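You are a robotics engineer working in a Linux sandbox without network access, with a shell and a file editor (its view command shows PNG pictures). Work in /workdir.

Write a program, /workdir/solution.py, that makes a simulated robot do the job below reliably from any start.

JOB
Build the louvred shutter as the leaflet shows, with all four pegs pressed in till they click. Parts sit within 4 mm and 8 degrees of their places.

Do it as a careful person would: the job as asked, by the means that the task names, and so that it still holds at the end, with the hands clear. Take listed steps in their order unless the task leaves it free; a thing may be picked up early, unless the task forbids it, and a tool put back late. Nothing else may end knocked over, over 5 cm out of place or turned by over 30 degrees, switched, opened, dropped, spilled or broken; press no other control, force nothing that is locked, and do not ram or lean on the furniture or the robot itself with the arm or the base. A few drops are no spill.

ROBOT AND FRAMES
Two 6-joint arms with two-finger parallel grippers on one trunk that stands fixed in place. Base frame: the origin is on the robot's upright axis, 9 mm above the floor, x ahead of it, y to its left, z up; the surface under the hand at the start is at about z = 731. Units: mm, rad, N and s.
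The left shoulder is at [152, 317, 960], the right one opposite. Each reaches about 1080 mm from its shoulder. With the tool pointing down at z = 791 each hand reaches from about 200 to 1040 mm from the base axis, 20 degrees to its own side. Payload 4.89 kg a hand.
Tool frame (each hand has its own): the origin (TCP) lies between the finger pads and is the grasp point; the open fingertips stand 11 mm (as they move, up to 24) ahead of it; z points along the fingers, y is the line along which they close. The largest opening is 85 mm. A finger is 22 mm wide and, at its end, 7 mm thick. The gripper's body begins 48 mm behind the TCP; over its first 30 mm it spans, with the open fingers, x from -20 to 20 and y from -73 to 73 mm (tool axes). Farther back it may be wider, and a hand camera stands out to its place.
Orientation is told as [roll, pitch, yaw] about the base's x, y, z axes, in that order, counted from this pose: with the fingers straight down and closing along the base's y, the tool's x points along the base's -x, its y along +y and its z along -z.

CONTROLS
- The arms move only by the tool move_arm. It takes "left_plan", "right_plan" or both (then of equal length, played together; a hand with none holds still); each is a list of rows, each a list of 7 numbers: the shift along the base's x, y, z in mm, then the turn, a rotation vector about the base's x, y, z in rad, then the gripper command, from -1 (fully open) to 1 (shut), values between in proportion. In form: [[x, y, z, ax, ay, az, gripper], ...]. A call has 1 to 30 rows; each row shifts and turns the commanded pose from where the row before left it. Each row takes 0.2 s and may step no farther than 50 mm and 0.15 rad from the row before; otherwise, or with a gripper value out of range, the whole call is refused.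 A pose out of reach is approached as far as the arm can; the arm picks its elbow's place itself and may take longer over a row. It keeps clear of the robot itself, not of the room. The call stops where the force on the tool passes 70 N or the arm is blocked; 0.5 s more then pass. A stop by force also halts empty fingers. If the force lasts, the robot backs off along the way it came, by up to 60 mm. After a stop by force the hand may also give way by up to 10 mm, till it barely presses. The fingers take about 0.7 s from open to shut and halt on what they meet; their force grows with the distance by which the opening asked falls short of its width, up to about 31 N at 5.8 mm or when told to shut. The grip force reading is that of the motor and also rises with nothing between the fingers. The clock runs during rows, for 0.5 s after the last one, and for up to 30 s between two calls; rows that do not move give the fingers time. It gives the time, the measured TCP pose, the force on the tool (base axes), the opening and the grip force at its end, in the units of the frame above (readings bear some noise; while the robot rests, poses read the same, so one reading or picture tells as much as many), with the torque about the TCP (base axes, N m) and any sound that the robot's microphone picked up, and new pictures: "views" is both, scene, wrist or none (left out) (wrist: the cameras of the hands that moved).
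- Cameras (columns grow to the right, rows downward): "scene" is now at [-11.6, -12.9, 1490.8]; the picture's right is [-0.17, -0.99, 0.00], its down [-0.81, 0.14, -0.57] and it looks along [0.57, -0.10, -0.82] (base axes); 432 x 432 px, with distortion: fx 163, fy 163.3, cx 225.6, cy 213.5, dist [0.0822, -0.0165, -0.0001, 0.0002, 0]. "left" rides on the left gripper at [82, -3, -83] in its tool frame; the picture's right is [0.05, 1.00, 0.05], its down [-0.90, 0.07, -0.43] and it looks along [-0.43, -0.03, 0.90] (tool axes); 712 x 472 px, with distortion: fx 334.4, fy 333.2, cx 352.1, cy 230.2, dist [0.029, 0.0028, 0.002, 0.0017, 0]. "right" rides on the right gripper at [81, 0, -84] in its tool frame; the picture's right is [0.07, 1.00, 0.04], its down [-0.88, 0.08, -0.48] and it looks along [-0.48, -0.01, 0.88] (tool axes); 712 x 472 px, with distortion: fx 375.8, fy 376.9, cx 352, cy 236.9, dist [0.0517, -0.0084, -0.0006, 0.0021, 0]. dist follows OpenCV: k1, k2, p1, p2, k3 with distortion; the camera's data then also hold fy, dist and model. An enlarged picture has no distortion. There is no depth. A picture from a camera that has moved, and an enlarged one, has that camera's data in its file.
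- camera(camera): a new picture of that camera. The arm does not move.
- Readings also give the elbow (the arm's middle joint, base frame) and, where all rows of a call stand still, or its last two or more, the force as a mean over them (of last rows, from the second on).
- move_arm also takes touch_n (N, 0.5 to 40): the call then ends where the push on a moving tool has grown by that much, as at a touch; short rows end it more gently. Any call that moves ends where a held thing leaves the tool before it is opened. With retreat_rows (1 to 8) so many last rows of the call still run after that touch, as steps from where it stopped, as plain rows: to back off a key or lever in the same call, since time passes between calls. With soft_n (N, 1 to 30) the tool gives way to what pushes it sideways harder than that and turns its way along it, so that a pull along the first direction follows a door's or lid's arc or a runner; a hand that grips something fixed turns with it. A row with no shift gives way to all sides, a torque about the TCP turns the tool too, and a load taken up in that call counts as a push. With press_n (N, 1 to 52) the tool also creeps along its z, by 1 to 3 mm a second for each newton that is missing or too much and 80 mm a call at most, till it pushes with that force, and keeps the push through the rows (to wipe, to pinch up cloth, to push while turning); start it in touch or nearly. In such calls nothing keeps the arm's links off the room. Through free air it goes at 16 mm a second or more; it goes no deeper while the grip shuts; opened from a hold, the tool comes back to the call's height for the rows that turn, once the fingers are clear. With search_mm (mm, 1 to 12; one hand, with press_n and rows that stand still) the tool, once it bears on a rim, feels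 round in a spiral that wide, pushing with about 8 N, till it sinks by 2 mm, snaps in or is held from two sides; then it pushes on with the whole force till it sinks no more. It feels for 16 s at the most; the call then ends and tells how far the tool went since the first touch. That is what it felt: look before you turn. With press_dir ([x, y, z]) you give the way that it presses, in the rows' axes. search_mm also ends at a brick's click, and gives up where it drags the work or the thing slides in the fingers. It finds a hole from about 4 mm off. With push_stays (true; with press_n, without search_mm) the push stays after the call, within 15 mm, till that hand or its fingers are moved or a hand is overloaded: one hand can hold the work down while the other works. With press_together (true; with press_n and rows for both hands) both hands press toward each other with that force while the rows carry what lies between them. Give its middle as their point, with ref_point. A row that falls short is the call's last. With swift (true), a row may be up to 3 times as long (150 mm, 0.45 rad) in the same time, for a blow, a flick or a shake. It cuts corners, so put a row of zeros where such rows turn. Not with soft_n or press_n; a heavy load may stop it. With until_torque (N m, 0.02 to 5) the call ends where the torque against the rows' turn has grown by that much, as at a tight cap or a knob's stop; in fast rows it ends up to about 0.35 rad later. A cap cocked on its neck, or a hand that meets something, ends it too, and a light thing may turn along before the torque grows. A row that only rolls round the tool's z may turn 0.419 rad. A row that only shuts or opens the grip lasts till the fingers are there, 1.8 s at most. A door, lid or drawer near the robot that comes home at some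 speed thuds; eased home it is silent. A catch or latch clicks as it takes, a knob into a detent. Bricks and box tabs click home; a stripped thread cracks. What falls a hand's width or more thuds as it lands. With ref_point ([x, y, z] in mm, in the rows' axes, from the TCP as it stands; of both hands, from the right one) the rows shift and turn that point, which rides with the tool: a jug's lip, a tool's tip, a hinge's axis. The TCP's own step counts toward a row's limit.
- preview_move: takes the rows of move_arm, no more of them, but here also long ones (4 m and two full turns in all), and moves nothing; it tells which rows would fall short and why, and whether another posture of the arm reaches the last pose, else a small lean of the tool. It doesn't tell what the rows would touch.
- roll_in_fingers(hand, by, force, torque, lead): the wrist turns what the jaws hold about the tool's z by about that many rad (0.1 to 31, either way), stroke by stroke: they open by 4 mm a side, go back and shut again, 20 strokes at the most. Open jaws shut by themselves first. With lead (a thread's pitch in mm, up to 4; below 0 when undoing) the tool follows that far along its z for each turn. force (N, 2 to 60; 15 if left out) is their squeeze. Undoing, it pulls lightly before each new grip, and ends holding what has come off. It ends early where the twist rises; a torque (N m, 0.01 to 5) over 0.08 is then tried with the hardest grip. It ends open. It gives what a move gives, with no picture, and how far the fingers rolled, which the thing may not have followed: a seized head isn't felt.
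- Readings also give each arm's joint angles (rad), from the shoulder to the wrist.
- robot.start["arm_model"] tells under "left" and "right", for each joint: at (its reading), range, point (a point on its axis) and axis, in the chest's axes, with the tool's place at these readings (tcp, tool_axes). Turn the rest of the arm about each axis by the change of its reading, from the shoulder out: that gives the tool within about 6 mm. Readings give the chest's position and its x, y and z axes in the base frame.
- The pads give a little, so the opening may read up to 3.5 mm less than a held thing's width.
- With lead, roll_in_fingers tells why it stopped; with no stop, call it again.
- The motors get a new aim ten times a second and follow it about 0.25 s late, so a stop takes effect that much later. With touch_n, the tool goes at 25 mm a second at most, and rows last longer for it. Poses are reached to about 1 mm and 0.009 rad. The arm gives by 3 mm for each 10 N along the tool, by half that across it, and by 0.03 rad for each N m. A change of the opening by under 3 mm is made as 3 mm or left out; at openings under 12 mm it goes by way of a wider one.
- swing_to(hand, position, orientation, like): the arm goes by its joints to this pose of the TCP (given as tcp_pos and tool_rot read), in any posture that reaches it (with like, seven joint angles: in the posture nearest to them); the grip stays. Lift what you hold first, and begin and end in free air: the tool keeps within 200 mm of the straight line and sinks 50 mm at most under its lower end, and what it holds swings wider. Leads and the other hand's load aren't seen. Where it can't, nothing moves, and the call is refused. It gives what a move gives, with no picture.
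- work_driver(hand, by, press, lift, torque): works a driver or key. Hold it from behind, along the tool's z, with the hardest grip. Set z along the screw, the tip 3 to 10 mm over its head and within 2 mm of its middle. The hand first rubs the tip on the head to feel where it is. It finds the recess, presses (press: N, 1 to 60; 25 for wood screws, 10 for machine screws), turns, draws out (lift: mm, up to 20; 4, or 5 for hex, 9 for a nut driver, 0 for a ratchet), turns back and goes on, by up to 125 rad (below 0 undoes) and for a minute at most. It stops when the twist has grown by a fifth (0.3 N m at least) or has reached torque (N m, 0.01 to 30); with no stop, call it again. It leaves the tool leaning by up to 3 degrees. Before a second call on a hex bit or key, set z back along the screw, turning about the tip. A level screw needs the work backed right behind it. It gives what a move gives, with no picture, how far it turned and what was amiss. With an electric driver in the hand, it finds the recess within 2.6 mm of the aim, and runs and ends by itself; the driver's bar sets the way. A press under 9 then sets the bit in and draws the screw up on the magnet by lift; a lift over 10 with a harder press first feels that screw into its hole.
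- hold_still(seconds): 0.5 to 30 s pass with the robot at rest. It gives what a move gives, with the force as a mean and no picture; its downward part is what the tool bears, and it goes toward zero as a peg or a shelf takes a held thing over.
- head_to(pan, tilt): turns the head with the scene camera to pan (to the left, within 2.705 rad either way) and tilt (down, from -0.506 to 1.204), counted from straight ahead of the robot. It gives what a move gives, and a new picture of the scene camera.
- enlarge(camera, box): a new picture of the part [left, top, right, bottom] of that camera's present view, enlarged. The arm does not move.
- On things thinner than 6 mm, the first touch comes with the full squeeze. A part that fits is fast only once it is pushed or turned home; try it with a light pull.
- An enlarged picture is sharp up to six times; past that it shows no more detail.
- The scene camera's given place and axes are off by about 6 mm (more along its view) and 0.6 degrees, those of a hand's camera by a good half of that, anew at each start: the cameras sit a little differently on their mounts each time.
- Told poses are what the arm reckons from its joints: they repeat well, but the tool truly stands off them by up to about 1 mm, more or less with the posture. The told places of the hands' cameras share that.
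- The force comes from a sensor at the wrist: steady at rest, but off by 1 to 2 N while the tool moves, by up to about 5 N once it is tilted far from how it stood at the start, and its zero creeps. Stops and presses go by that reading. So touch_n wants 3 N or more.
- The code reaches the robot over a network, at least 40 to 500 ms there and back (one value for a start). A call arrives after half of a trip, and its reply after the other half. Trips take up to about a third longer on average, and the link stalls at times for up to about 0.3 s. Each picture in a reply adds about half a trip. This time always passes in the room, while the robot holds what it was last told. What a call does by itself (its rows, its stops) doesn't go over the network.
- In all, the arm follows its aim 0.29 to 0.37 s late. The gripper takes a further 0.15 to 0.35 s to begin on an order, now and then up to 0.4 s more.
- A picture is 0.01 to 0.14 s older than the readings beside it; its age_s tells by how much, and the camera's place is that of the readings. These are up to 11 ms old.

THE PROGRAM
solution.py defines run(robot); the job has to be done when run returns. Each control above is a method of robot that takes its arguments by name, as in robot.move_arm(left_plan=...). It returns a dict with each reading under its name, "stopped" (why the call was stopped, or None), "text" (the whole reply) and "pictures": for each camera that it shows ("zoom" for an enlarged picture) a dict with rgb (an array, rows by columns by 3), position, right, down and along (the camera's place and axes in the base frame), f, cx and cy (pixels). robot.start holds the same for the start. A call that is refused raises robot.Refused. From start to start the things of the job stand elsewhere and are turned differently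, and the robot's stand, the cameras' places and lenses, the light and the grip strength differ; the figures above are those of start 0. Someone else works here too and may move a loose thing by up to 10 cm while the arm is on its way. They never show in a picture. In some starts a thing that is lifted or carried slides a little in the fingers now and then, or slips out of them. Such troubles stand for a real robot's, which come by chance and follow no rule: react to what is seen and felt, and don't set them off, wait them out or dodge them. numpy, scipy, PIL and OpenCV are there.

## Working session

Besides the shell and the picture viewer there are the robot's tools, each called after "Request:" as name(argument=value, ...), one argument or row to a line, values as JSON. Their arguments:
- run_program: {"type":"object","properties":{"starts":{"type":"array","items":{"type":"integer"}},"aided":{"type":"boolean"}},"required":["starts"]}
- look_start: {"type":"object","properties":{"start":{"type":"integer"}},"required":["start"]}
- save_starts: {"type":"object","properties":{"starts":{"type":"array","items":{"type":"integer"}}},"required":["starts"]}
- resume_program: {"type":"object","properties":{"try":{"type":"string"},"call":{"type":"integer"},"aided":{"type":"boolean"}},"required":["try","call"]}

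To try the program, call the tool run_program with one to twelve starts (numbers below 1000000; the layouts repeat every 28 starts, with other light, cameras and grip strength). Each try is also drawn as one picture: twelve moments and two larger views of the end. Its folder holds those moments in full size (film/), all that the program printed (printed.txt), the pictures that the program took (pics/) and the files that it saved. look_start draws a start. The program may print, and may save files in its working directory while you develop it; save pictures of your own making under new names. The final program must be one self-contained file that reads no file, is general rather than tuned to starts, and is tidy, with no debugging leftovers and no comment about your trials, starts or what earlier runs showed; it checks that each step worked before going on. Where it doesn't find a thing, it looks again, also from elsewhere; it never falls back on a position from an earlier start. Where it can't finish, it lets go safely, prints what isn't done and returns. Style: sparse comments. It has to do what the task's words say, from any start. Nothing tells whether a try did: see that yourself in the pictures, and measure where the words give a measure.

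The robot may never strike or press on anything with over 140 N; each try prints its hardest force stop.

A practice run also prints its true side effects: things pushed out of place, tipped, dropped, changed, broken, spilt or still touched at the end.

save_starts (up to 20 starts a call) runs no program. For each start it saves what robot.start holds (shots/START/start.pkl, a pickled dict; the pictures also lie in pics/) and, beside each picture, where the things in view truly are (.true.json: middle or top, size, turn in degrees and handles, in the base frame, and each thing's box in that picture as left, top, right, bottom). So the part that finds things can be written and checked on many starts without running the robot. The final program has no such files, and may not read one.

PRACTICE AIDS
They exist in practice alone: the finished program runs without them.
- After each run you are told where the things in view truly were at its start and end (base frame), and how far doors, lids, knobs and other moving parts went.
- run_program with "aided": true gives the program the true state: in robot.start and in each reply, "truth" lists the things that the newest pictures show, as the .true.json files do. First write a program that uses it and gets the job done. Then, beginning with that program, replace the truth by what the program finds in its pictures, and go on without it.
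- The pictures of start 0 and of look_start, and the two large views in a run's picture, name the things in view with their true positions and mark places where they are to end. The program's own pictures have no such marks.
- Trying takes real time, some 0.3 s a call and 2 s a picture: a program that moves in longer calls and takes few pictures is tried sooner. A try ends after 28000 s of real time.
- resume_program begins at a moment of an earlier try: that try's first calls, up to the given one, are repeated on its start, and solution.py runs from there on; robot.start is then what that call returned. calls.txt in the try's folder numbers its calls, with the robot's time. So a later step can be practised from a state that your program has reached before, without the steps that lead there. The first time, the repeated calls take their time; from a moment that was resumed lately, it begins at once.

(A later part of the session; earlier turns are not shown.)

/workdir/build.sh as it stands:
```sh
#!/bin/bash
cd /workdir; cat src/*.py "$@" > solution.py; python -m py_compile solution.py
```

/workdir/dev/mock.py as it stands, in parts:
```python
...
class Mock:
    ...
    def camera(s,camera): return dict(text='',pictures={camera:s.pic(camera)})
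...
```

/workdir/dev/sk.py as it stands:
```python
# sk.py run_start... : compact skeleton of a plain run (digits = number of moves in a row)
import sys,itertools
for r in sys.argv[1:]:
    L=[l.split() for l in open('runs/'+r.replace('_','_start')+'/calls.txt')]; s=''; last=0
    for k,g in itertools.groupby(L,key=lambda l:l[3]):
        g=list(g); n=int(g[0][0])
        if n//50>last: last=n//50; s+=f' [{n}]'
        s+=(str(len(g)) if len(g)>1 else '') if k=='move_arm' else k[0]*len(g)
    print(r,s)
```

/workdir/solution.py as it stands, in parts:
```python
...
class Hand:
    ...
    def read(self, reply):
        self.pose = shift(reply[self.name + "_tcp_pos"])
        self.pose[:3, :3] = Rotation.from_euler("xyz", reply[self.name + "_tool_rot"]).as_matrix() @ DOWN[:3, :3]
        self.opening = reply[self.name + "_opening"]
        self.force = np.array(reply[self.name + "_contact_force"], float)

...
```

```bash
cd /workdir && ./build.sh && cp solution.py final_v13.py && rm -rf src_v13 && cp -r src src_v13 && diff final_v12.py solution.py; python -c "import ast;ast.parse(open('solution.py').read())"
```

```text
879a880
>               pinches(shift(20 * Z), 6, (-10, 0, 10), (-20, 0, 20), (8,), cost=16),
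1187a1189,1193
> def righted(pose):
>     """A racked slat's pose set upright about its top edge. Its lower edge often lies in shadow."""
>     return flat_pose(place(pose, 20 * Z) - 20 * Z, heading(pose[:3, 0]))
> 
> 
1346c1352,1353
<         self.note(SLAT, [best_fit(views, SLAT, pose @ lengthwise, spread, 5, others, 0.7) for pose in guesses], 0.52)
---
>         found = [best_fit(views, SLAT, pose @ lengthwise, spread, 5, others, 0.7) for pose in guesses]
>         self.note(SLAT, [(righted(pose), support) for pose, support in found], 0.52)
1355c1362
<         if length(pose[2, :3] - normal) > 0.2 or abs(rise) > 2.5 or abs(pose[2, :3] @ shape.ends[0]) > 0.04:
---
>         if length(pose[2, :3] - normal) > 0.25 or abs(rise) > 2.5 or abs(pose[2, :3] @ shape.ends[0]) > 0.04:
1704,1707c1711,1715
<         """Moves a part that can't be gripped, or else the frame or board that it lies on or beside."""
<         racked = kind is SLATS and abs(part.pose[2, 2]) > 0.9 and part.pose[2, 3] > self.table + 25
<         if not racked and self.drag(kind, part):
<             return
---
>         """Moves one of the parts that can't be gripped, or else the frame or board that the given one lies on or beside."""
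>         for loose in self.rng.permutation(self.of_kind(kind.shape)):
>             racked = kind is SLATS and abs(loose.pose[2, 2]) > 0.9 and loose.pose[2, 3] > self.table + 25
>             if not racked and self.drag(kind, loose):
>                 return
```

Request:
run_program(
  starts=[2098,2099,2100,2101,2103,2104,2105,2106,2107,2108,2109,2115],
)

```text
start 2098: the program ran to its end; ended at 1503 s after 636 calls; force stops 0; side effects: none; picture: runs/051_start2098/film.png
truly, at the start (base frame, mm): white shutter frame middle [848.0, -40.0, 753.0], turned -98.0 degrees; teal slat middle [875.0, 413.0, 760.0], turned 74.0 degrees; teal slat middle [865.0, 379.0, 760.0], turned 74.0 degrees; teal slat middle [855.0, 344.0, 760.0], turned 74.0 degrees; teal slat middle [845.0, 309.0, 760.0], turned 74.0 degrees; teal slat middle [835.0, 275.0, 760.0], turned 74.0 degrees; teal slat middle [825.0, 240.0, 760.0], turned 74.0 degrees; teal slat middle [815.0, 206.0, 760.0], turned 74.0 degrees; teal slat middle [805.0, 171.0, 760.0], turned 74.0 degrees; white cover strip middle [763.0, -274.0, 754.0], turned -169.0 degrees; white cover strip middle [786.0, -362.0, 754.0], turned -174.0 degrees; wooden peg middle [642.0, -137.0, 738.0], turned -124.0 degrees; wooden peg middle [757.0, -411.0, 761.0], turned 155.0 degrees; wooden peg middle [796.0, -428.0, 761.0], turned 25.0 degrees; wooden peg middle [591.0, -392.0, 738.0], turned -70.0 degrees; peg board middle [784.0, -354.0, 748.0], turned -86.0 degrees
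truly, at the end (base frame, mm): white shutter frame middle [847.0, -40.0, 753.0], turned -98.0 degrees; teal slat middle [840.0, -83.0, 752.0], turned 82.0 degrees; teal slat middle [845.0, -54.0, 752.0], turned 82.0 degrees; teal slat middle [849.0, -24.0, 752.0], turned 82.0 degrees; teal slat middle [854.0, 6.0, 752.0], turned 82.0 degrees; teal slat middle [832.0, -143.0, 752.0], turned 82.0 degrees; teal slat middle [862.0, 65.0, 752.0], turned -98.0 degrees; teal slat middle [859.0, 35.0, 752.0], turned -98.0 degrees; teal slat middle [836.0, -113.0, 752.0], turned 82.0 degrees; white cover strip middle [752.0, -26.0, 778.0], turned -98.0 degrees; white cover strip middle [943.0, -54.0, 778.0], turned 82.0 degrees; wooden peg middle [957.0, 45.0, 780.0], turned 112.0 degrees; wooden peg middle [738.0, -124.0, 779.0], turned 130.0 degrees; wooden peg middle [767.0, 73.0, 779.0], turned -27.0 degrees; wooden peg middle [928.0, -153.0, 779.0], turned -161.0 degrees; folded red t-shirt middle [854.0, 700.0, 761.0], turned -95.0 degrees
Setback: a part slipped from the fingers.
Setback: a part slipped from the fingers.
Setback: a part slipped from the fingers.
Setback: a part slipped from the fingers.
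Setback: a part slipped from the fingers.
Setback: the fingers met something.
Setback: the frame does not show where it was.

start 2099: the program ran to its end; ended at 1143 s after 489 calls; force stops 0; side effects: none; picture: runs/051_start2099/film.png
truly, at the start (base frame, mm): white shutter frame middle [837.0, 62.0, 754.0], turned -83.0 degrees; teal slat middle [673.0, -243.0, 761.0], turned -180.0 degrees; teal slat middle [709.0, -243.0, 761.0], turned -180.0 degrees; teal slat middle [745.0, -242.0, 761.0], turned -180.0 degrees; teal slat middle [781.0, -242.0, 761.0], turned -180.0 degrees; teal slat middle [817.0, -242.0, 761.0], turned -180.0 degrees; teal slat middle [853.0, -242.0, 761.0], turned -180.0 degrees; teal slat middle [889.0, -242.0, 761.0], turned -180.0 degrees; teal slat middle [925.0, -262.0, 761.0], turned -180.0 degrees; white cover strip middle [846.0, 422.0, 755.0], turned 76.0 degrees; white cover strip middle [776.0, 420.0, 755.0], turned 81.0 degrees; wooden peg middle [973.0, -302.0, 739.0], turned -75.0 degrees; wooden peg middle [718.0, 459.0, 762.0], turned 35.0 degrees; wooden peg middle [710.0, 399.0, 762.0], turned -5.0 degrees; wooden peg middle [623.0, -173.0, 739.0], turned -154.0 degrees; peg board middle [768.0, 421.0, 749.0], turned 171.0 degrees
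truly, at the end (base frame, mm): white shutter frame middle [836.0, 62.0, 754.0], turned -83.0 degrees; teal slat middle [846.0, -12.0, 753.0], turned 97.0 degrees; teal slat middle [850.0, -41.0, 753.0], turned 97.0 degrees; teal slat middle [842.0, 18.0, 753.0], turned 97.0 degrees; teal slat middle [839.0, 48.0, 753.0], turned 97.0 degrees; teal slat middle [834.0, 78.0, 753.0], turned 97.0 degrees; teal slat middle [827.0, 137.0, 753.0], turned 97.0 degrees; teal slat middle [823.0, 167.0, 753.0], turned 97.0 degrees; teal slat middle [830.0, 107.0, 753.0], turned 97.0 degrees; white cover strip middle [932.0, 74.0, 779.0], turned -83.0 degrees; white cover strip middle [741.0, 50.0, 779.0], turned -83.0 degrees; wooden peg middle [945.0, -25.0, 781.0], turned -168.0 degrees; wooden peg middle [729.0, 149.0, 780.0], turned 123.0 degrees; wooden peg middle [919.0, 174.0, 780.0], turned -13.0 degrees; wooden peg middle [754.0, -49.0, 781.0], turned -143.0 degrees; folded red t-shirt middle [732.0, 815.0, 762.0], turned -88.0 degrees
Setback: a part slipped from the fingers.
Setback: the frame does not show where it was.

start 2100: the program ran to its end; ended at 914 s after 421 calls; force stops 0; side effects: none; picture: runs/051_start2100/film.png
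truly, at the start (base frame, mm): white shutter frame middle [745.0, -117.0, 765.0], turned -104.0 degrees; teal slat middle [861.0, 320.0, 772.0], turned 83.0 degrees; teal slat middle [856.0, 284.0, 772.0], turned 83.0 degrees; teal slat middle [852.0, 249.0, 772.0], turned 83.0 degrees; teal slat middle [847.0, 213.0, 772.0], turned 83.0 degrees; teal slat middle [843.0, 177.0, 772.0], turned 83.0 degrees; teal slat middle [838.0, 141.0, 772.0], turned 83.0 degrees; teal slat middle [833.0, 106.0, 772.0], turned 83.0 degrees; teal slat middle [829.0, 70.0, 772.0], turned 83.0 degrees; white cover strip middle [719.0, -363.0, 766.0], turned 162.0 degrees; white cover strip middle [726.0, -441.0, 766.0], turned 168.0 degrees; wooden peg middle [882.0, -546.0, 750.0], turned -158.0 degrees; wooden peg middle [664.0, -493.0, 773.0], turned -67.0 degrees; wooden peg middle [720.0, -513.0, 773.0], turned 133.0 degrees; wooden peg middle [537.0, -420.0, 750.0], turned 125.0 degrees; peg board middle [710.0, -451.0, 760.0], turned -109.0 degrees
truly, at the end (base frame, mm): white shutter frame middle [745.0, -118.0, 765.0], turned -104.0 degrees; teal slat middle [741.0, -132.0, 764.0], turned 76.0 degrees; teal slat middle [764.0, -45.0, 764.0], turned 76.0 degrees; teal slat middle [771.0, -16.0, 764.0], turned 76.0 degrees; teal slat middle [756.0, -74.0, 764.0], turned 76.0 degrees; teal slat middle [748.0, -103.0, 764.0], turned 76.0 degrees; teal slat middle [718.0, -219.0, 764.0], turned 76.0 degrees; teal slat middle [733.0, -161.0, 764.0], turned 76.0 degrees; teal slat middle [727.0, -190.0, 764.0], turned 76.0 degrees; white cover strip middle [651.0, -94.0, 790.0], turned 76.0 degrees; white cover strip middle [838.0, -142.0, 790.0], turned -104.0 degrees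; wooden peg middle [813.0, -239.0, 791.0], turned -87.0 degrees; wooden peg middle [627.0, -191.0, 791.0], turned 54.0 degrees; wooden peg middle [676.0, 3.0, 791.0], turned 149.0 degrees; wooden peg middle [862.0, -45.0, 791.0], turned 94.0 degrees; folded red t-shirt middle [879.0, 600.0, 773.0], turned -100.0 degrees

start 2101: the program ran to its end; ended at 1063 s after 464 calls; force stops 0; side effects: none; picture: runs/051_start2101/film.png
truly, at the start (base frame, mm): white shutter frame middle [887.0, 226.0, 767.0], turned -79.0 degrees; teal slat middle [715.0, 670.0, 774.0], turned 121.0 degrees; teal slat middle [734.0, 639.0, 774.0], turned 121.0 degrees; teal slat middle [752.0, 609.0, 774.0], turned 121.0 degrees; teal slat middle [771.0, 578.0, 774.0], turned 121.0 degrees; teal slat middle [789.0, 547.0, 774.0], turned 121.0 degrees; teal slat middle [808.0, 516.0, 774.0], turned 121.0 degrees; teal slat middle [826.0, 485.0, 774.0], turned 121.0 degrees; teal slat middle [844.0, 454.0, 774.0], turned 121.0 degrees; white cover strip middle [910.0, -16.0, 768.0], turned -168.0 degrees; white cover strip middle [914.0, -89.0, 768.0], turned -175.0 degrees; wooden peg middle [968.0, -214.0, 752.0], turned -99.0 degrees; wooden peg middle [901.0, -178.0, 775.0], turned -23.0 degrees; wooden peg middle [963.0, -148.0, 775.0], turned -58.0 degrees; wooden peg middle [740.0, -11.0, 752.0], turned -119.0 degrees; slat board middle [780.0, 562.0, 756.0], turned -59.0 degrees
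truly, at the end (base frame, mm): white shutter frame middle [886.0, 226.0, 767.0], turned -79.0 degrees; teal slat middle [871.0, 300.0, 766.0], turned 101.0 degrees; teal slat middle [877.0, 271.0, 766.0], turned 101.0 degrees; teal slat middle [866.0, 330.0, 766.0], turned 101.0 degrees; teal slat middle [883.0, 241.0, 766.0], turned 101.0 degrees; teal slat middle [888.0, 212.0, 766.0], turned 101.0 degrees; teal slat middle [894.0, 182.0, 766.0], turned 101.0 degrees; teal slat middle [900.0, 153.0, 766.0], turned 101.0 degrees; teal slat middle [905.0, 123.0, 766.0], turned 101.0 degrees; white cover strip middle [791.0, 207.0, 792.0], turned 101.0 degrees; white cover strip middle [980.0, 245.0, 792.0], turned 101.0 degrees; wooden peg middle [999.0, 146.0, 793.0], turned -90.0 degrees; wooden peg middle [811.0, 109.0, 793.0], turned 2.0 degrees; wooden peg middle [772.0, 305.0, 793.0], turned -34.0 degrees; wooden peg middle [960.0, 343.0, 793.0], turned 146.0 degrees; folded red t-shirt middle [659.0, 940.0, 775.0], turned -76.0 degrees
Setback: the fingers met something.

start 2103: the program ran to its end; ended at 962 s after 437 calls; force stops 0; side effects: none; picture: runs/051_start2103/film.png
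truly, at the start (base frame, mm): white shutter frame middle [734.0, 147.0, 765.0], turned -79.0 degrees; teal slat middle [686.0, -151.0, 772.0], turned -176.0 degrees; teal slat middle [721.0, -149.0, 772.0], turned -176.0 degrees; teal slat middle [757.0, -146.0, 772.0], turned -176.0 degrees; teal slat middle [793.0, -144.0, 772.0], turned -176.0 degrees; teal slat middle [829.0, -142.0, 772.0], turned -176.0 degrees; teal slat middle [865.0, -140.0, 772.0], turned -176.0 degrees; teal slat middle [901.0, -137.0, 772.0], turned -176.0 degrees; teal slat middle [937.0, -135.0, 772.0], turned -176.0 degrees; white cover strip middle [777.0, 487.0, 766.0], turned 84.0 degrees; white cover strip middle [706.0, 478.0, 766.0], turned 81.0 degrees; wooden peg middle [652.0, 531.0, 773.0], turned 174.0 degrees; wooden peg middle [646.0, 471.0, 773.0], turned -82.0 degrees; wooden peg middle [983.0, -148.0, 750.0], turned -113.0 degrees; peg board middle [704.0, 495.0, 760.0], turned 174.0 degrees
truly, at the end (base frame, mm): white shutter frame middle [733.0, 151.0, 765.0], turned -79.0 degrees; teal slat middle [753.0, 48.0, 764.0], turned 101.0 degrees; teal slat middle [747.0, 78.0, 764.0], turned 101.0 degrees; teal slat middle [742.0, 107.0, 764.0], turned 101.0 degrees; teal slat middle [725.0, 196.0, 764.0], turned -79.0 degrees; teal slat middle [737.0, 137.0, 764.0], turned -79.0 degrees; teal slat middle [730.0, 166.0, 764.0], turned -79.0 degrees; teal slat middle [718.0, 225.0, 764.0], turned 101.0 degrees; teal slat middle [712.0, 254.0, 764.0], turned 101.0 degrees; white cover strip middle [639.0, 132.0, 790.0], turned -79.0 degrees; white cover strip middle [828.0, 170.0, 790.0], turned 101.0 degrees; wooden peg middle [659.0, 34.0, 791.0], turned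 -93.0 degrees; wooden peg middle [808.0, 267.0, 791.0], turned 95.0 degrees; wooden peg middle [620.0, 230.0, 791.0], turned 170.0 degrees; wooden peg middle [847.0, 71.0, 791.0], turned -154.0 degrees; folded red t-shirt middle [605.0, 893.0, 773.0], turned -80.0 degrees

start 2104: the program ran to its end; ended at 1015 s after 425 calls; force stops 0; side effects: none; picture: runs/051_start2104/film.png
truly, at the start (base frame, mm): white shutter frame middle [764.0, -314.0, 765.0], turned -109.0 degrees; teal slat middle [863.0, 145.0, 772.0], turned 72.0 degrees; teal slat middle [852.0, 111.0, 772.0], turned 72.0 degrees; teal slat middle [841.0, 77.0, 772.0], turned 72.0 degrees; teal slat middle [830.0, 42.0, 772.0], turned 72.0 degrees; teal slat middle [819.0, 8.0, 772.0], turned 72.0 degrees; teal slat middle [808.0, -26.0, 772.0], turned 72.0 degrees; teal slat middle [797.0, -61.0, 772.0], turned 72.0 degrees; teal slat middle [787.0, -95.0, 772.0], turned 72.0 degrees; white cover strip middle [700.0, -524.0, 766.0], turned -26.0 degrees; white cover strip middle [652.0, -589.0, 766.0], turned 162.0 degrees; wooden peg middle [566.0, -370.0, 750.0], turned 154.0 degrees; wooden peg middle [609.0, -646.0, 773.0], turned 59.0 degrees; wooden peg middle [670.0, -653.0, 773.0], turned 80.0 degrees; wooden peg middle [560.0, -420.0, 750.0], turned -108.0 degrees; peg board middle [667.0, -591.0, 760.0], turned -116.0 degrees
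truly, at the end (base frame, mm): white shutter frame middle [765.0, -314.0, 765.0], turned -110.0 degrees; teal slat middle [730.0, -412.0, 764.0], turned 70.0 degrees; teal slat middle [800.0, -214.0, 764.0], turned 70.0 degrees; teal slat middle [761.0, -328.0, 764.0], turned 70.0 degrees; teal slat middle [771.0, -299.0, 764.0], turned 70.0 degrees; teal slat middle [790.0, -243.0, 764.0], turned 70.0 degrees; teal slat middle [740.0, -384.0, 764.0], turned -110.0 degrees; teal slat middle [750.0, -356.0, 764.0], turned -110.0 degrees; teal slat middle [781.0, -271.0, 764.0], turned -110.0 degrees; white cover strip middle [856.0, -346.0, 790.0], turned 70.0 degrees; white cover strip middle [674.0, -282.0, 790.0], turned -110.0 degrees; wooden peg middle [822.0, -441.0, 791.0], turned -4.0 degrees; folded red t-shirt middle [893.0, 443.0, 773.0], turned -103.0 degrees; folded red t-shirt middle [902.0, 433.0, 752.0], turned -106.0 degrees; peg board middle [667.0, -591.0, 760.0], turned -116.0 degrees
Setback: the slat does not sit in its place.

start 2105: the program ran to its end; ended at 956 s after 422 calls; force stops 0; side effects: none; picture: runs/051_start2105/film.png
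truly, at the start (base frame, mm): white shutter frame middle [794.0, -71.0, 762.0], turned -86.0 degrees; teal slat middle [781.0, 405.0, 769.0], turned 81.0 degrees; teal slat middle [775.0, 369.0, 769.0], turned 81.0 degrees; teal slat middle [769.0, 334.0, 769.0], turned 81.0 degrees; teal slat middle [763.0, 298.0, 769.0], turned 81.0 degrees; teal slat middle [758.0, 263.0, 769.0], turned 81.0 degrees; teal slat middle [752.0, 227.0, 769.0], turned 81.0 degrees; teal slat middle [746.0, 192.0, 769.0], turned 81.0 degrees; teal slat middle [740.0, 156.0, 769.0], turned 81.0 degrees; white cover strip middle [709.0, -273.0, 763.0], turned 166.0 degrees; white cover strip middle [750.0, -363.0, 763.0], turned 179.0 degrees; wooden peg middle [631.0, -438.0, 756.0], turned -56.0 degrees; wooden peg middle [732.0, -410.0, 770.0], turned -72.0 degrees; wooden peg middle [800.0, -481.0, 747.0], turned 121.0 degrees; slat board middle [761.0, 280.0, 751.0], turned -99.0 degrees; peg board middle [759.0, -354.0, 757.0], turned -87.0 degrees
truly, at the end (base frame, mm): white shutter frame middle [795.0, -71.0, 762.0], turned -86.0 degrees; teal slat middle [794.0, -55.0, 761.0], turned 94.0 degrees; teal slat middle [787.0, 34.0, 761.0], turned 94.0 degrees; teal slat middle [789.0, 4.0, 761.0], turned 94.0 degrees; teal slat middle [791.0, -26.0, 761.0], turned 94.0 degrees; teal slat middle [803.0, -175.0, 761.0], turned 94.0 degrees; teal slat middle [796.0, -85.0, 761.0], turned 94.0 degrees; teal slat middle [800.0, -145.0, 761.0], turned 94.0 degrees; teal slat middle [798.0, -115.0, 761.0], turned -86.0 degrees; white cover strip middle [699.0, -78.0, 787.0], turned 94.0 degrees; white cover strip middle [891.0, -64.0, 787.0], turned -86.0 degrees; wooden peg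 middle [898.0, -164.0, 788.0], turned 159.0 degrees; wooden peg middle [692.0, 22.0, 788.0], turned -51.0 degrees; wooden peg middle [706.0, -178.0, 788.0], turned 87.0 degrees; wooden peg middle [883.0, 36.0, 788.0], turned -146.0 degrees; folded red t-shirt middle [741.0, 688.0, 770.0], turned -89.0 degrees

start 2106: the program ran to its end; ended at 950 s after 443 calls; force stops 0; side effects: none; picture: runs/051_start2106/film.png
truly, at the start (base frame, mm): white shutter frame middle [807.0, -14.0, 765.0], turned -72.0 degrees; teal slat middle [725.0, 445.0, 772.0], turned 109.0 degrees; teal slat middle [736.0, 411.0, 772.0], turned 109.0 degrees; teal slat middle [748.0, 377.0, 772.0], turned 109.0 degrees; teal slat middle [760.0, 343.0, 772.0], turned 109.0 degrees; teal slat middle [771.0, 309.0, 772.0], turned 109.0 degrees; teal slat middle [783.0, 275.0, 772.0], turned 109.0 degrees; teal slat middle [795.0, 241.0, 772.0], turned 109.0 degrees; teal slat middle [806.0, 207.0, 772.0], turned 109.0 degrees; white cover strip middle [851.0, -261.0, 766.0], turned -157.0 degrees; white cover strip middle [864.0, -324.0, 766.0], turned -159.0 degrees; wooden peg middle [761.0, -429.0, 753.0], turned -165.0 degrees; wooden peg middle [878.0, -392.0, 773.0], turned 115.0 degrees; wooden peg middle [941.0, -393.0, 773.0], turned 1.0 degrees; wooden peg middle [999.0, -28.0, 750.0], turned -139.0 degrees; slat board middle [765.0, 326.0, 754.0], turned -71.0 degrees
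truly, at the end (base frame, mm): white shutter frame middle [806.0, -14.0, 765.0], turned -73.0 degrees; teal slat middle [784.0, 59.0, 764.0], turned 107.0 degrees; teal slat middle [774.0, 87.0, 764.0], turned 107.0 degrees; teal slat middle [792.0, 30.0, 764.0], turned 107.0 degrees; teal slat middle [801.0, 1.0, 764.0], turned 107.0 degrees; teal slat middle [837.0, -113.0, 764.0], turned 107.0 degrees; teal slat middle [810.0, -28.0, 764.0], turned 107.0 degrees; teal slat middle [828.0, -85.0, 764.0], turned 107.0 degrees; teal slat middle [819.0, -56.0, 764.0], turned 107.0 degrees; white cover strip middle [898.0, 15.0, 790.0], turned -73.0 degrees; white cover strip middle [714.0, -43.0, 790.0], turned 107.0 degrees; wooden peg middle [744.0, -138.0, 791.0], turned -71.0 degrees; wooden peg middle [685.0, 53.0, 791.0], turned 131.0 degrees; wooden peg middle [928.0, -81.0, 791.0], turned 32.0 degrees; wooden peg middle [868.0, 110.0, 791.0], turned -141.0 degrees; folded red t-shirt middle [664.0, 719.0, 773.0], turned -79.0 degrees

start 2107: the program ran to its end; ended at 973 s after 481 calls; force stops 0; side effects: none; picture: runs/051_start2107/film.png
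truly, at the start (base frame, mm): white shutter frame middle [830.0, -34.0, 754.0], turned -169.0 degrees; teal slat middle [742.0, 445.0, 761.0], turned 100.0 degrees; teal slat middle [748.0, 409.0, 761.0], turned 100.0 degrees; teal slat middle [755.0, 374.0, 761.0], turned 100.0 degrees; teal slat middle [761.0, 338.0, 761.0], turned 100.0 degrees; teal slat middle [768.0, 303.0, 761.0], turned 100.0 degrees; teal slat middle [764.0, 265.0, 761.0], turned 100.0 degrees; teal slat middle [781.0, 232.0, 761.0], turned 100.0 degrees; teal slat middle [787.0, 197.0, 761.0], turned 100.0 degrees; white cover strip middle [874.0, -245.0, 755.0], turned -159.0 degrees; white cover strip middle [890.0, -327.0, 755.0], turned 17.0 degrees; wooden peg middle [799.0, -499.0, 739.0], turned -174.0 degrees; wooden peg middle [907.0, -386.0, 763.0], turned -10.0 degrees; wooden peg middle [961.0, -362.0, 763.0], turned -49.0 degrees; wooden peg middle [739.0, -227.0, 739.0], turned -87.0 degrees; slat board middle [765.0, 321.0, 743.0], turned -80.0 degrees
truly, at the end (base frame, mm): white shutter frame middle [830.0, -34.0, 754.0], turned -169.0 degrees; teal slat middle [845.0, -31.0, 754.0], turned 11.0 degrees; teal slat middle [875.0, -25.0, 754.0], turned 11.0 degrees; teal slat middle [934.0, -14.0, 754.0], turned 11.0 degrees; teal slat middle [786.0, -42.0, 754.0], turned 11.0 degrees; teal slat middle [816.0, -36.0, 754.0], turned 11.0 degrees; teal slat middle [757.0, -48.0, 754.0], turned 11.0 degrees; teal slat middle [728.0, -54.0, 754.0], turned 11.0 degrees; teal slat middle [904.0, -20.0, 754.0], turned 11.0 degrees; white cover strip middle [812.0, 61.0, 779.0], turned -169.0 degrees; white cover strip middle [848.0, -129.0, 779.0], turned 11.0 degrees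; wooden peg middle [910.0, 79.0, 781.0], turned -168.0 degrees; wooden peg middle [750.0, -147.0, 781.0], turned 2.0 degrees; folded red t-shirt middle [627.0, 697.0, 763.0], turned -75.0 degrees; folded red t-shirt middle [639.0, 692.0, 741.0], turned -78.0 degrees; green soap dish middle [779.0, 829.0, 739.0], turned -30.0 degrees
Setback: the grip missed.
Setback: the peg does not sit in its place.

start 2108: the program ran to its end; ended at 1017 s after 489 calls; force stops 0; side effects: none; picture: runs/051_start2108/film.png
truly, at the start (base frame, mm): white shutter frame middle [765.0, -219.0, 755.0], turned -92.0 degrees; teal slat middle [846.0, 248.0, 762.0], turned 86.0 degrees; teal slat middle [844.0, 212.0, 762.0], turned 86.0 degrees; teal slat middle [842.0, 176.0, 762.0], turned 86.0 degrees; teal slat middle [839.0, 140.0, 762.0], turned 86.0 degrees; teal slat middle [837.0, 105.0, 762.0], turned 86.0 degrees; teal slat middle [835.0, 69.0, 762.0], turned 86.0 degrees; teal slat middle [832.0, 33.0, 762.0], turned 86.0 degrees; teal slat middle [830.0, -3.0, 762.0], turned 86.0 degrees; white cover strip middle [761.0, -446.0, 756.0], turned -11.0 degrees; white cover strip middle [722.0, -518.0, 756.0], turned 177.0 degrees; wooden peg middle [545.0, -568.0, 740.0], turned -5.0 degrees; wooden peg middle [704.0, -601.0, 763.0], turned -116.0 degrees; peg board middle [743.0, -530.0, 750.0], turned -96.0 degrees; slat board middle [838.0, 123.0, 744.0], turned -94.0 degrees
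truly, at the end (base frame, mm): white shutter frame middle [765.0, -219.0, 755.0], turned -92.0 degrees; teal slat middle [770.0, -113.0, 754.0], turned 88.0 degrees; teal slat middle [761.0, -323.0, 754.0], turned 88.0 degrees; teal slat middle [768.0, -143.0, 754.0], turned 88.0 degrees; teal slat middle [765.0, -233.0, 754.0], turned 88.0 degrees; teal slat middle [767.0, -173.0, 754.0], turned 88.0 degrees; teal slat middle [766.0, -203.0, 754.0], turned 88.0 degrees; teal slat middle [764.0, -263.0, 754.0], turned 88.0 degrees; teal slat middle [762.0, -293.0, 754.0], turned -92.0 degrees; white cover strip middle [669.0, -216.0, 780.0], turned -92.0 degrees; white cover strip middle [862.0, -223.0, 780.0], turned -92.0 degrees; wooden peg middle [858.0, -322.0, 781.0], turned -86.0 degrees; wooden peg middle [666.0, -316.0, 781.0], turned -4.0 degrees; wooden peg middle [865.0, -122.0, 782.0], turned 123.0 degrees; folded red t-shirt middle [848.0, 534.0, 763.0], turned -97.0 degrees; folded red t-shirt middle [858.0, 525.0, 742.0], turned -99.0 degrees
Setback: the grip missed.

start 2109: the program ran to its end; ended at 1073 s after 474 calls; force stops 0; side effects: none; picture: runs/051_start2109/film.png
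truly, at the start (base frame, mm): white shutter frame middle [888.0, -63.0, 767.0], turned -104.0 degrees; teal slat middle [967.0, 401.0, 774.0], turned 71.0 degrees; teal slat middle [955.0, 367.0, 774.0], turned 71.0 degrees; teal slat middle [944.0, 333.0, 774.0], turned 71.0 degrees; teal slat middle [932.0, 299.0, 774.0], turned 71.0 degrees; teal slat middle [920.0, 265.0, 774.0], turned 71.0 degrees; teal slat middle [908.0, 231.0, 774.0], turned 71.0 degrees; teal slat middle [897.0, 197.0, 774.0], turned 71.0 degrees; teal slat middle [885.0, 163.0, 774.0], turned 71.0 degrees; white cover strip middle [836.0, -267.0, 768.0], turned 165.0 degrees; white cover strip middle [810.0, -336.0, 768.0], turned 164.0 degrees; wooden peg middle [803.0, -476.0, 752.0], turned 119.0 degrees; wooden peg middle [660.0, -354.0, 752.0], turned 55.0 degrees; peg board middle [822.0, -347.0, 762.0], turned -101.0 degrees
truly, at the end (base frame, mm): white shutter frame middle [884.0, -62.0, 767.0], turned -105.0 degrees; teal slat middle [857.0, -163.0, 766.0], turned 75.0 degrees; teal slat middle [873.0, -105.0, 766.0], turned 75.0 degrees; teal slat middle [864.0, -134.0, 766.0], turned 75.0 degrees; teal slat middle [887.0, -47.0, 766.0], turned 75.0 degrees; teal slat middle [880.0, -76.0, 766.0], turned 75.0 degrees; teal slat middle [895.0, -18.0, 766.0], turned 75.0 degrees; teal slat middle [903.0, 11.0, 766.0], turned 75.0 degrees; teal slat middle [911.0, 40.0, 766.0], turned 75.0 degrees; white cover strip middle [977.0, -86.0, 792.0], turned -105.0 degrees; white cover strip middle [791.0, -38.0, 792.0], turned -105.0 degrees; wooden peg middle [816.0, 59.0, 793.0], turned -8.0 degrees; wooden peg middle [951.0, -183.0, 794.0], turned -34.0 degrees; folded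 red t-shirt middle [976.0, 691.0, 775.0], turned -100.0 degrees; folded red t-shirt middle [986.0, 681.0, 754.0], turned -102.0 degrees
Setback: the peg did not click.
Setback: a part slipped from the fingers.

start 2115: the program ran to its end; ended at 1310 s after 594 calls; force stops 0; side effects: none; picture: runs/051_start2115/film.png
truly, at the start (base frame, mm): white shutter frame middle [801.0, 105.0, 753.0], turned -87.0 degrees; teal slat middle [1020.0, -169.0, 760.0], turned 3.0 degrees; teal slat middle [984.0, -171.0, 760.0], turned 3.0 degrees; teal slat middle [948.0, -172.0, 760.0], turned 3.0 degrees; teal slat middle [912.0, -174.0, 760.0], turned 3.0 degrees; teal slat middle [876.0, -176.0, 760.0], turned 3.0 degrees; teal slat middle [840.0, -178.0, 760.0], turned 3.0 degrees; teal slat middle [804.0, -179.0, 760.0], turned 3.0 degrees; teal slat middle [768.0, -181.0, 760.0], turned 3.0 degrees; white cover strip middle [753.0, 430.0, 754.0], turned 106.0 degrees; white cover strip middle [827.0, 461.0, 754.0], turned 98.0 degrees; wooden peg middle [924.0, 409.0, 748.0], turned 4.0 degrees; wooden peg middle [886.0, 436.0, 762.0], turned 162.0 degrees; wooden peg middle [869.0, 494.0, 762.0], turned 41.0 degrees; wooden peg middle [974.0, -315.0, 738.0], turned -105.0 degrees; peg board middle [825.0, 450.0, 748.0], turned 16.0 degrees
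truly, at the end (base frame, mm): white shutter frame middle [800.0, 105.0, 753.0], turned -87.0 degrees; teal slat middle [806.0, 1.0, 753.0], turned -87.0 degrees; teal slat middle [804.0, 30.0, 753.0], turned -87.0 degrees; teal slat middle [795.0, 210.0, 753.0], turned -87.0 degrees; teal slat middle [796.0, 180.0, 753.0], turned -87.0 degrees; teal slat middle [801.0, 90.0, 753.0], turned -87.0 degrees; teal slat middle [799.0, 120.0, 753.0], turned -87.0 degrees; teal slat middle [802.0, 60.0, 753.0], turned -87.0 degrees; teal slat middle [798.0, 150.0, 753.0], turned -87.0 degrees; white cover strip middle [896.0, 109.0, 778.0], turned 93.0 degrees; white cover strip middle [704.0, 99.0, 778.0], turned -87.0 degrees; wooden peg middle [901.0, 10.0, 780.0], turned 145.0 degrees; wooden peg middle [699.0, 199.0, 780.0], turned -60.0 degrees; wooden peg middle [710.0, 0.0, 780.0], turned -110.0 degrees; folded red t-shirt middle [750.0, 859.0, 762.0], turned -84.0 degrees; folded red t-shirt middle [761.0, 853.0, 740.0], turned -86.0 degrees
Setback: no slat can be gripped.
Setback: a part slipped from the fingers.
Setback: no slat can be gripped.
Setback: the grip missed.
```

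```bash
cd /workdir && cat dev/last.py; ls runs/051_start2109/film; python dev/last.py v/a.png 051 2104 2107 2108 2109 2115; python dev/sk.py 051_2109
```

```text
# last.py out.png run starts... : the last whole-frame view and the last peg close-up of each try
import sys,glob,cv2,numpy as np
T=[]
for s in sys.argv[3:]:
    pics=sorted(glob.glob(f'runs/{sys.argv[2]}_start{s}/pics/*.png'),key=lambda p:int(p.split('/')[-1].split('_')[0]))
    f=[p for p in pics if 'zoom' not in p][-1]
    im=cv2.resize(cv2.imread(f),(534,354),interpolation=cv2.INTER_AREA); cv2.putText(im,s,(4,20),0,0.7,(0,255,255),2); T.append(im)
while len(T)%3: T.append(0*T[0])
cv2.imwrite(sys.argv[1],np.vstack([np.hstack(T[i:i+3]) for i in range(0,len(T),3)]))
00_0s.png
01_34s.png
02_65s.png
03_122s.png
04_183s.png
05_262s.png
06_330s.png
07_463s.png
08_655s.png
09_860s.png
10_957s.png
11_1073s.png
051_2109 h3eeeee2ccccc2ccccceeeeeeeeeccc4 [52]cc5c3ccc4cc5c3ccc4cc5 [102]c3ccc4cc5c3ccc4cc5c3c [150]cc4cc5c3ccc4cc5c3ccc4c [200]2c5c3cceeeecccccc4cc8cc [250]c4cc8ccceeeeeeeeee4eec [300]e7ce8c2ee4eece7ce11 [355]cce9cceeeeee4eece7 [400]ce6c2ee4e3ccecceeee2ee4e [450]2c2ece7ce7
```

View /workdir/v/a.png

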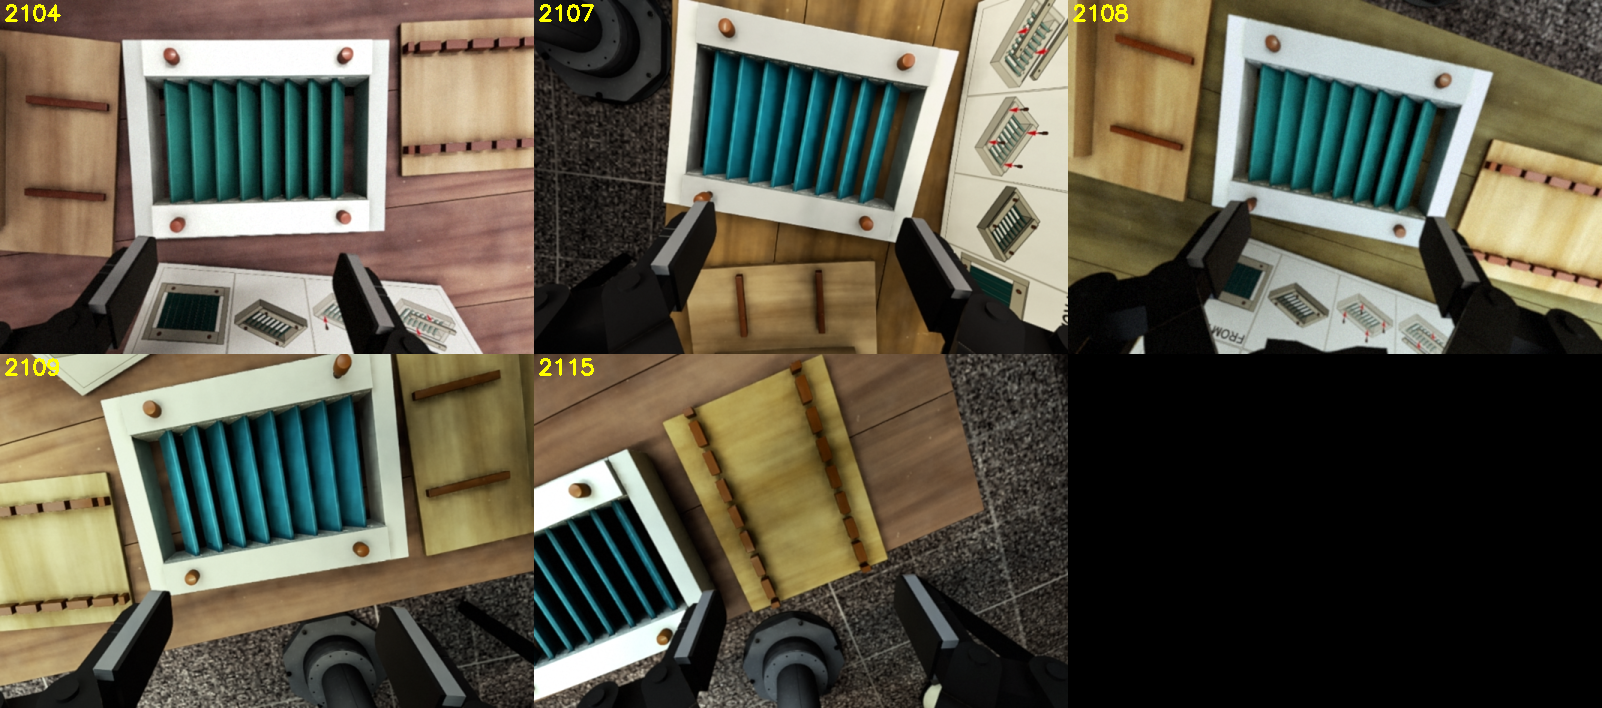

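View /workdir/runs/051_start2109/film.png

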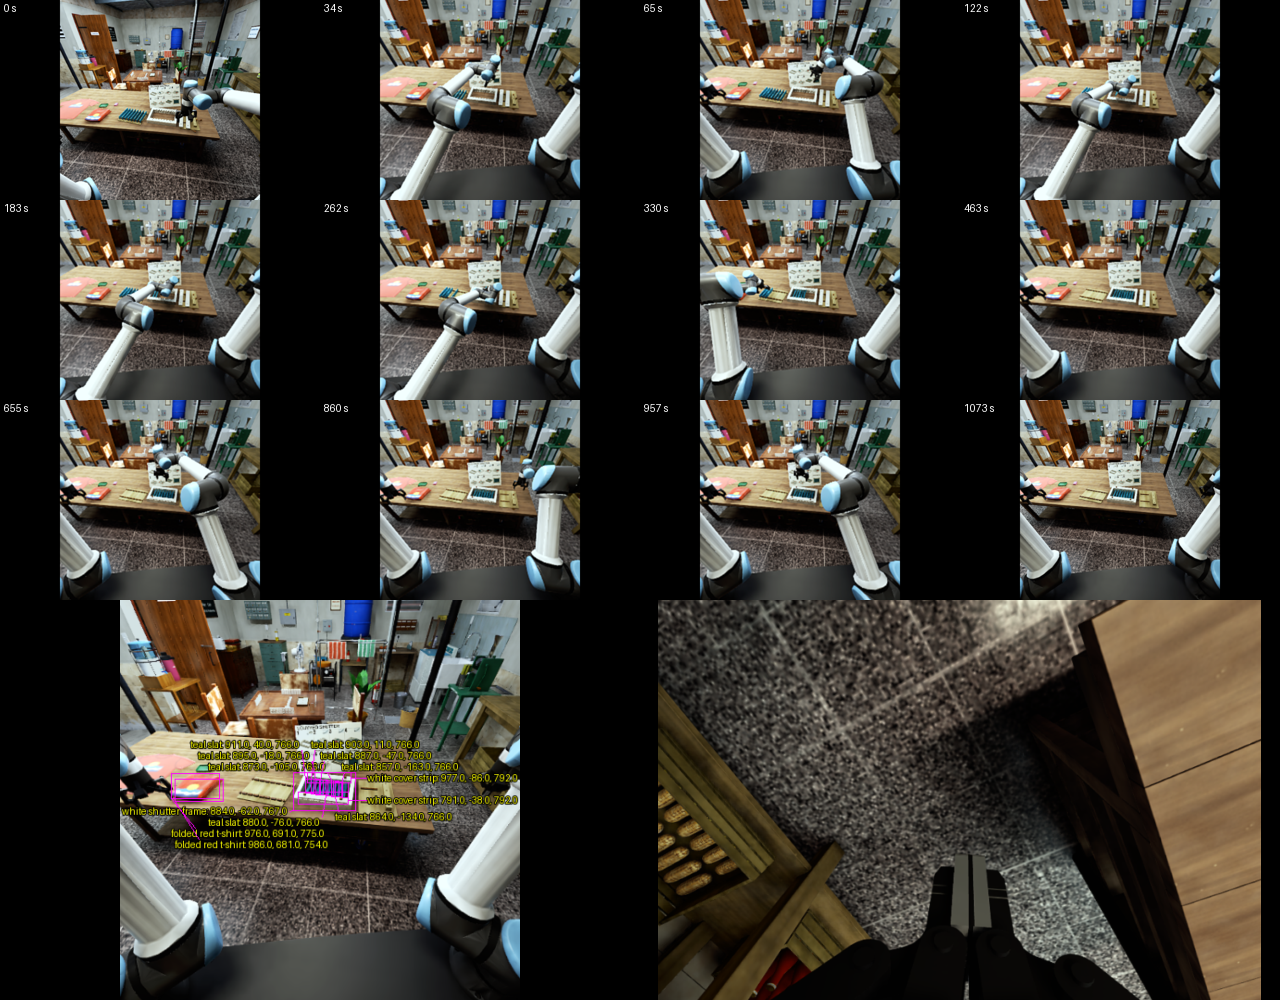

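```bash
cd /workdir && cat > solution.py <<'E'
def run(robot):
    for t in robot.camera(camera="scene")["truth"]:
        if t["name"].endswith(("peg", "frame", "slat board")):
            print(t["name"], t["centre"])
E
```

```text
(no output)
```

Request:
resume_program(
  try="051_start2109",
  call=474,
  aided=true,
)

```text
start 2109: the program ran to its end; ended at 1073 s after 1 calls; force stops 0; side effects: none; picture: runs/052_start2109/film.png
truly, at the start (base frame, mm): white shutter frame middle [888.0, -63.0, 767.0], turned -104.0 degrees; teal slat middle [967.0, 401.0, 774.0], turned 71.0 degrees; teal slat middle [955.0, 367.0, 774.0], turned 71.0 degrees; teal slat middle [944.0, 333.0, 774.0], turned 71.0 degrees; teal slat middle [932.0, 299.0, 774.0], turned 71.0 degrees; teal slat middle [920.0, 265.0, 774.0], turned 71.0 degrees; teal slat middle [908.0, 231.0, 774.0], turned 71.0 degrees; teal slat middle [897.0, 197.0, 774.0], turned 71.0 degrees; teal slat middle [885.0, 163.0, 774.0], turned 71.0 degrees; white cover strip middle [836.0, -267.0, 768.0], turned 165.0 degrees; white cover strip middle [810.0, -336.0, 768.0], turned 164.0 degrees; wooden peg middle [803.0, -476.0, 752.0], turned 119.0 degrees; wooden peg middle [660.0, -354.0, 752.0], turned 55.0 degrees; peg board middle [822.0, -347.0, 762.0], turned -101.0 degrees
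truly, at the end (base frame, mm): white shutter frame middle [884.0, -62.0, 767.0], turned -105.0 degrees; teal slat middle [857.0, -163.0, 766.0], turned 75.0 degrees; teal slat middle [873.0, -105.0, 766.0], turned 75.0 degrees; teal slat middle [864.0, -134.0, 766.0], turned 75.0 degrees; teal slat middle [887.0, -47.0, 766.0], turned 75.0 degrees; teal slat middle [880.0, -76.0, 766.0], turned 75.0 degrees; teal slat middle [895.0, -18.0, 766.0], turned 75.0 degrees; teal slat middle [903.0, 11.0, 766.0], turned 75.0 degrees; teal slat middle [911.0, 40.0, 766.0], turned 75.0 degrees; white cover strip middle [977.0, -86.0, 792.0], turned -105.0 degrees; white cover strip middle [791.0, -38.0, 792.0], turned -105.0 degrees; folded red t-shirt middle [976.0, 691.0, 775.0], turned -100.0 degrees; folded red t-shirt middle [986.0, 681.0, 754.0], turned -102.0 degrees
white shutter frame [884.0, -62.0, 767.0]
wooden peg [1002.0, 10.0, 793.0]
wooden peg [951.0, -183.0, 794.0]
```

Request:
resume_program(
  try="051_start2104",
  call=425,
  aided=true,
)

```text
start 2104: the program ran to its end; ended at 1016 s after 1 calls; force stops 0; side effects: none; picture: runs/053_start2104/film.png
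truly, at the start (base frame, mm): white shutter frame middle [764.0, -314.0, 765.0], turned -109.0 degrees; teal slat middle [863.0, 145.0, 772.0], turned 72.0 degrees; teal slat middle [852.0, 111.0, 772.0], turned 72.0 degrees; teal slat middle [841.0, 77.0, 772.0], turned 72.0 degrees; teal slat middle [830.0, 42.0, 772.0], turned 72.0 degrees; teal slat middle [819.0, 8.0, 772.0], turned 72.0 degrees; teal slat middle [808.0, -26.0, 772.0], turned 72.0 degrees; teal slat middle [797.0, -61.0, 772.0], turned 72.0 degrees; teal slat middle [787.0, -95.0, 772.0], turned 72.0 degrees; white cover strip middle [700.0, -524.0, 766.0], turned -26.0 degrees; white cover strip middle [652.0, -589.0, 766.0], turned 162.0 degrees; wooden peg middle [566.0, -370.0, 750.0], turned 154.0 degrees; wooden peg middle [609.0, -646.0, 773.0], turned 59.0 degrees; wooden peg middle [670.0, -653.0, 773.0], turned 80.0 degrees; wooden peg middle [560.0, -420.0, 750.0], turned -108.0 degrees; peg board middle [667.0, -591.0, 760.0], turned -116.0 degrees
truly, at the end (base frame, mm): white shutter frame middle [765.0, -314.0, 765.0], turned -110.0 degrees; teal slat middle [730.0, -412.0, 764.0], turned 70.0 degrees; teal slat middle [800.0, -214.0, 764.0], turned 70.0 degrees; teal slat middle [761.0, -328.0, 764.0], turned 70.0 degrees; teal slat middle [771.0, -299.0, 764.0], turned 70.0 degrees; teal slat middle [790.0, -243.0, 764.0], turned 70.0 degrees; teal slat middle [740.0, -384.0, 764.0], turned -110.0 degrees; teal slat middle [750.0, -356.0, 764.0], turned -110.0 degrees; teal slat middle [781.0, -271.0, 764.0], turned -110.0 degrees; white cover strip middle [856.0, -346.0, 790.0], turned 70.0 degrees; white cover strip middle [674.0, -282.0, 790.0], turned -110.0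 degrees; folded red t-shirt middle [893.0, 443.0, 773.0], turned -103.0 degrees; folded red t-shirt middle [902.0, 433.0, 752.0], turned -106.0 degrees; peg board middle [667.0, -591.0, 760.0], turned -116.0 degrees
white shutter frame [765.0, -314.0, 765.0]
wooden peg [889.0, -252.0, 791.0]
wooden peg [822.0, -441.0, 791.0]
wooden peg [641.0, -376.0, 791.0]
wooden peg [708.0, -187.0, 791.0]
```

Request:
resume_program(
  try="051_start2107",
  call=481,
  aided=true,
)

```text
start 2107: the program ran to its end; ended at 973 s after 1 calls; force stops 0; side effects: none; picture: runs/054_start2107/film.png
truly, at the start (base frame, mm): white shutter frame middle [830.0, -34.0, 754.0], turned -169.0 degrees; teal slat middle [742.0, 445.0, 761.0], turned 100.0 degrees; teal slat middle [748.0, 409.0, 761.0], turned 100.0 degrees; teal slat middle [755.0, 374.0, 761.0], turned 100.0 degrees; teal slat middle [761.0, 338.0, 761.0], turned 100.0 degrees; teal slat middle [768.0, 303.0, 761.0], turned 100.0 degrees; teal slat middle [764.0, 265.0, 761.0], turned 100.0 degrees; teal slat middle [781.0, 232.0, 761.0], turned 100.0 degrees; teal slat middle [787.0, 197.0, 761.0], turned 100.0 degrees; white cover strip middle [874.0, -245.0, 755.0], turned -159.0 degrees; white cover strip middle [890.0, -327.0, 755.0], turned 17.0 degrees; wooden peg middle [799.0, -499.0, 739.0], turned -174.0 degrees; wooden peg middle [907.0, -386.0, 763.0], turned -10.0 degrees; wooden peg middle [961.0, -362.0, 763.0], turned -49.0 degrees; wooden peg middle [739.0, -227.0, 739.0], turned -87.0 degrees; slat board middle [765.0, 321.0, 743.0], turned -80.0 degrees
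truly, at the end (base frame, mm): white shutter frame middle [830.0, -34.0, 754.0], turned -169.0 degrees; teal slat middle [845.0, -31.0, 754.0], turned 11.0 degrees; teal slat middle [875.0, -25.0, 754.0], turned 11.0 degrees; teal slat middle [934.0, -14.0, 754.0], turned 11.0 degrees; teal slat middle [786.0, -42.0, 754.0], turned 11.0 degrees; teal slat middle [816.0, -36.0, 754.0], turned 11.0 degrees; teal slat middle [757.0, -48.0, 754.0], turned 11.0 degrees; teal slat middle [728.0, -54.0, 754.0], turned 11.0 degrees; teal slat middle [904.0, -20.0, 754.0], turned 11.0 degrees; white cover strip middle [812.0, 61.0, 779.0], turned -169.0 degrees; white cover strip middle [848.0, -129.0, 779.0], turned 11.0 degrees; folded red t-shirt middle [627.0, 697.0, 763.0], turned -75.0 degrees; folded red t-shirt middle [639.0, 692.0, 741.0], turned -78.0 degrees; green soap dish middle [779.0, 829.0, 739.0], turned -30.0 degrees; pink wrapped soap middle [860.0, 623.0, 741.0], turned -90.0 degrees; slat board middle [765.0, 320.0, 743.0], turned -80.0 degrees
white shutter frame [830.0, -34.0, 754.0]
wooden peg [910.0, 79.0, 781.0]
wooden peg [750.0, -147.0, 781.0]
wooden peg [714.0, 41.0, 781.0]
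wooden peg [946.0, -109.0, 781.0]
```

Request:
resume_program(
  try="051_start2108",
  call=489,
  aided=true,
)

```text
start 2108: the program ran to its end; ended at 1017 s after 1 calls; force stops 0; side effects: none; picture: runs/055_start2108/film.png
truly, at the start (base frame, mm): white shutter frame middle [765.0, -219.0, 755.0], turned -92.0 degrees; teal slat middle [846.0, 248.0, 762.0], turned 86.0 degrees; teal slat middle [844.0, 212.0, 762.0], turned 86.0 degrees; teal slat middle [842.0, 176.0, 762.0], turned 86.0 degrees; teal slat middle [839.0, 140.0, 762.0], turned 86.0 degrees; teal slat middle [837.0, 105.0, 762.0], turned 86.0 degrees; teal slat middle [835.0, 69.0, 762.0], turned 86.0 degrees; teal slat middle [832.0, 33.0, 762.0], turned 86.0 degrees; teal slat middle [830.0, -3.0, 762.0], turned 86.0 degrees; white cover strip middle [761.0, -446.0, 756.0], turned -11.0 degrees; white cover strip middle [722.0, -518.0, 756.0], turned 177.0 degrees; wooden peg middle [545.0, -568.0, 740.0], turned -5.0 degrees; wooden peg middle [704.0, -601.0, 763.0], turned -116.0 degrees; peg board middle [743.0, -530.0, 750.0], turned -96.0 degrees; slat board middle [838.0, 123.0, 744.0], turned -94.0 degrees
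truly, at the end (base frame, mm): white shutter frame middle [765.0, -219.0, 755.0], turned -92.0 degrees; teal slat middle [770.0, -113.0, 754.0], turned 88.0 degrees; teal slat middle [761.0, -323.0, 754.0], turned 88.0 degrees; teal slat middle [768.0, -143.0, 754.0], turned 88.0 degrees; teal slat middle [765.0, -233.0, 754.0], turned 88.0 degrees; teal slat middle [767.0, -173.0, 754.0], turned 88.0 degrees; teal slat middle [766.0, -203.0, 754.0], turned 88.0 degrees; teal slat middle [764.0, -263.0, 754.0], turned 88.0 degrees; teal slat middle [762.0, -293.0, 754.0], turned -92.0 degrees; white cover strip middle [669.0, -216.0, 780.0], turned -92.0 degrees; white cover strip middle [862.0, -223.0, 780.0], turned -92.0 degrees; folded red t-shirt middle [848.0, 534.0, 763.0], turned -97.0 degrees; folded red t-shirt middle [858.0, 525.0, 742.0], turned -99.0 degrees; peg board middle [743.0, -530.0, 750.0], turned -96.0 degrees; pink wrapped soap middle [1046.0, 399.0, 742.0], turned -82.0 degrees
white shutter frame [765.0, -219.0, 755.0]
wooden peg [858.0, -322.0, 781.0]
wooden peg [673.0, -116.0, 781.0]
```

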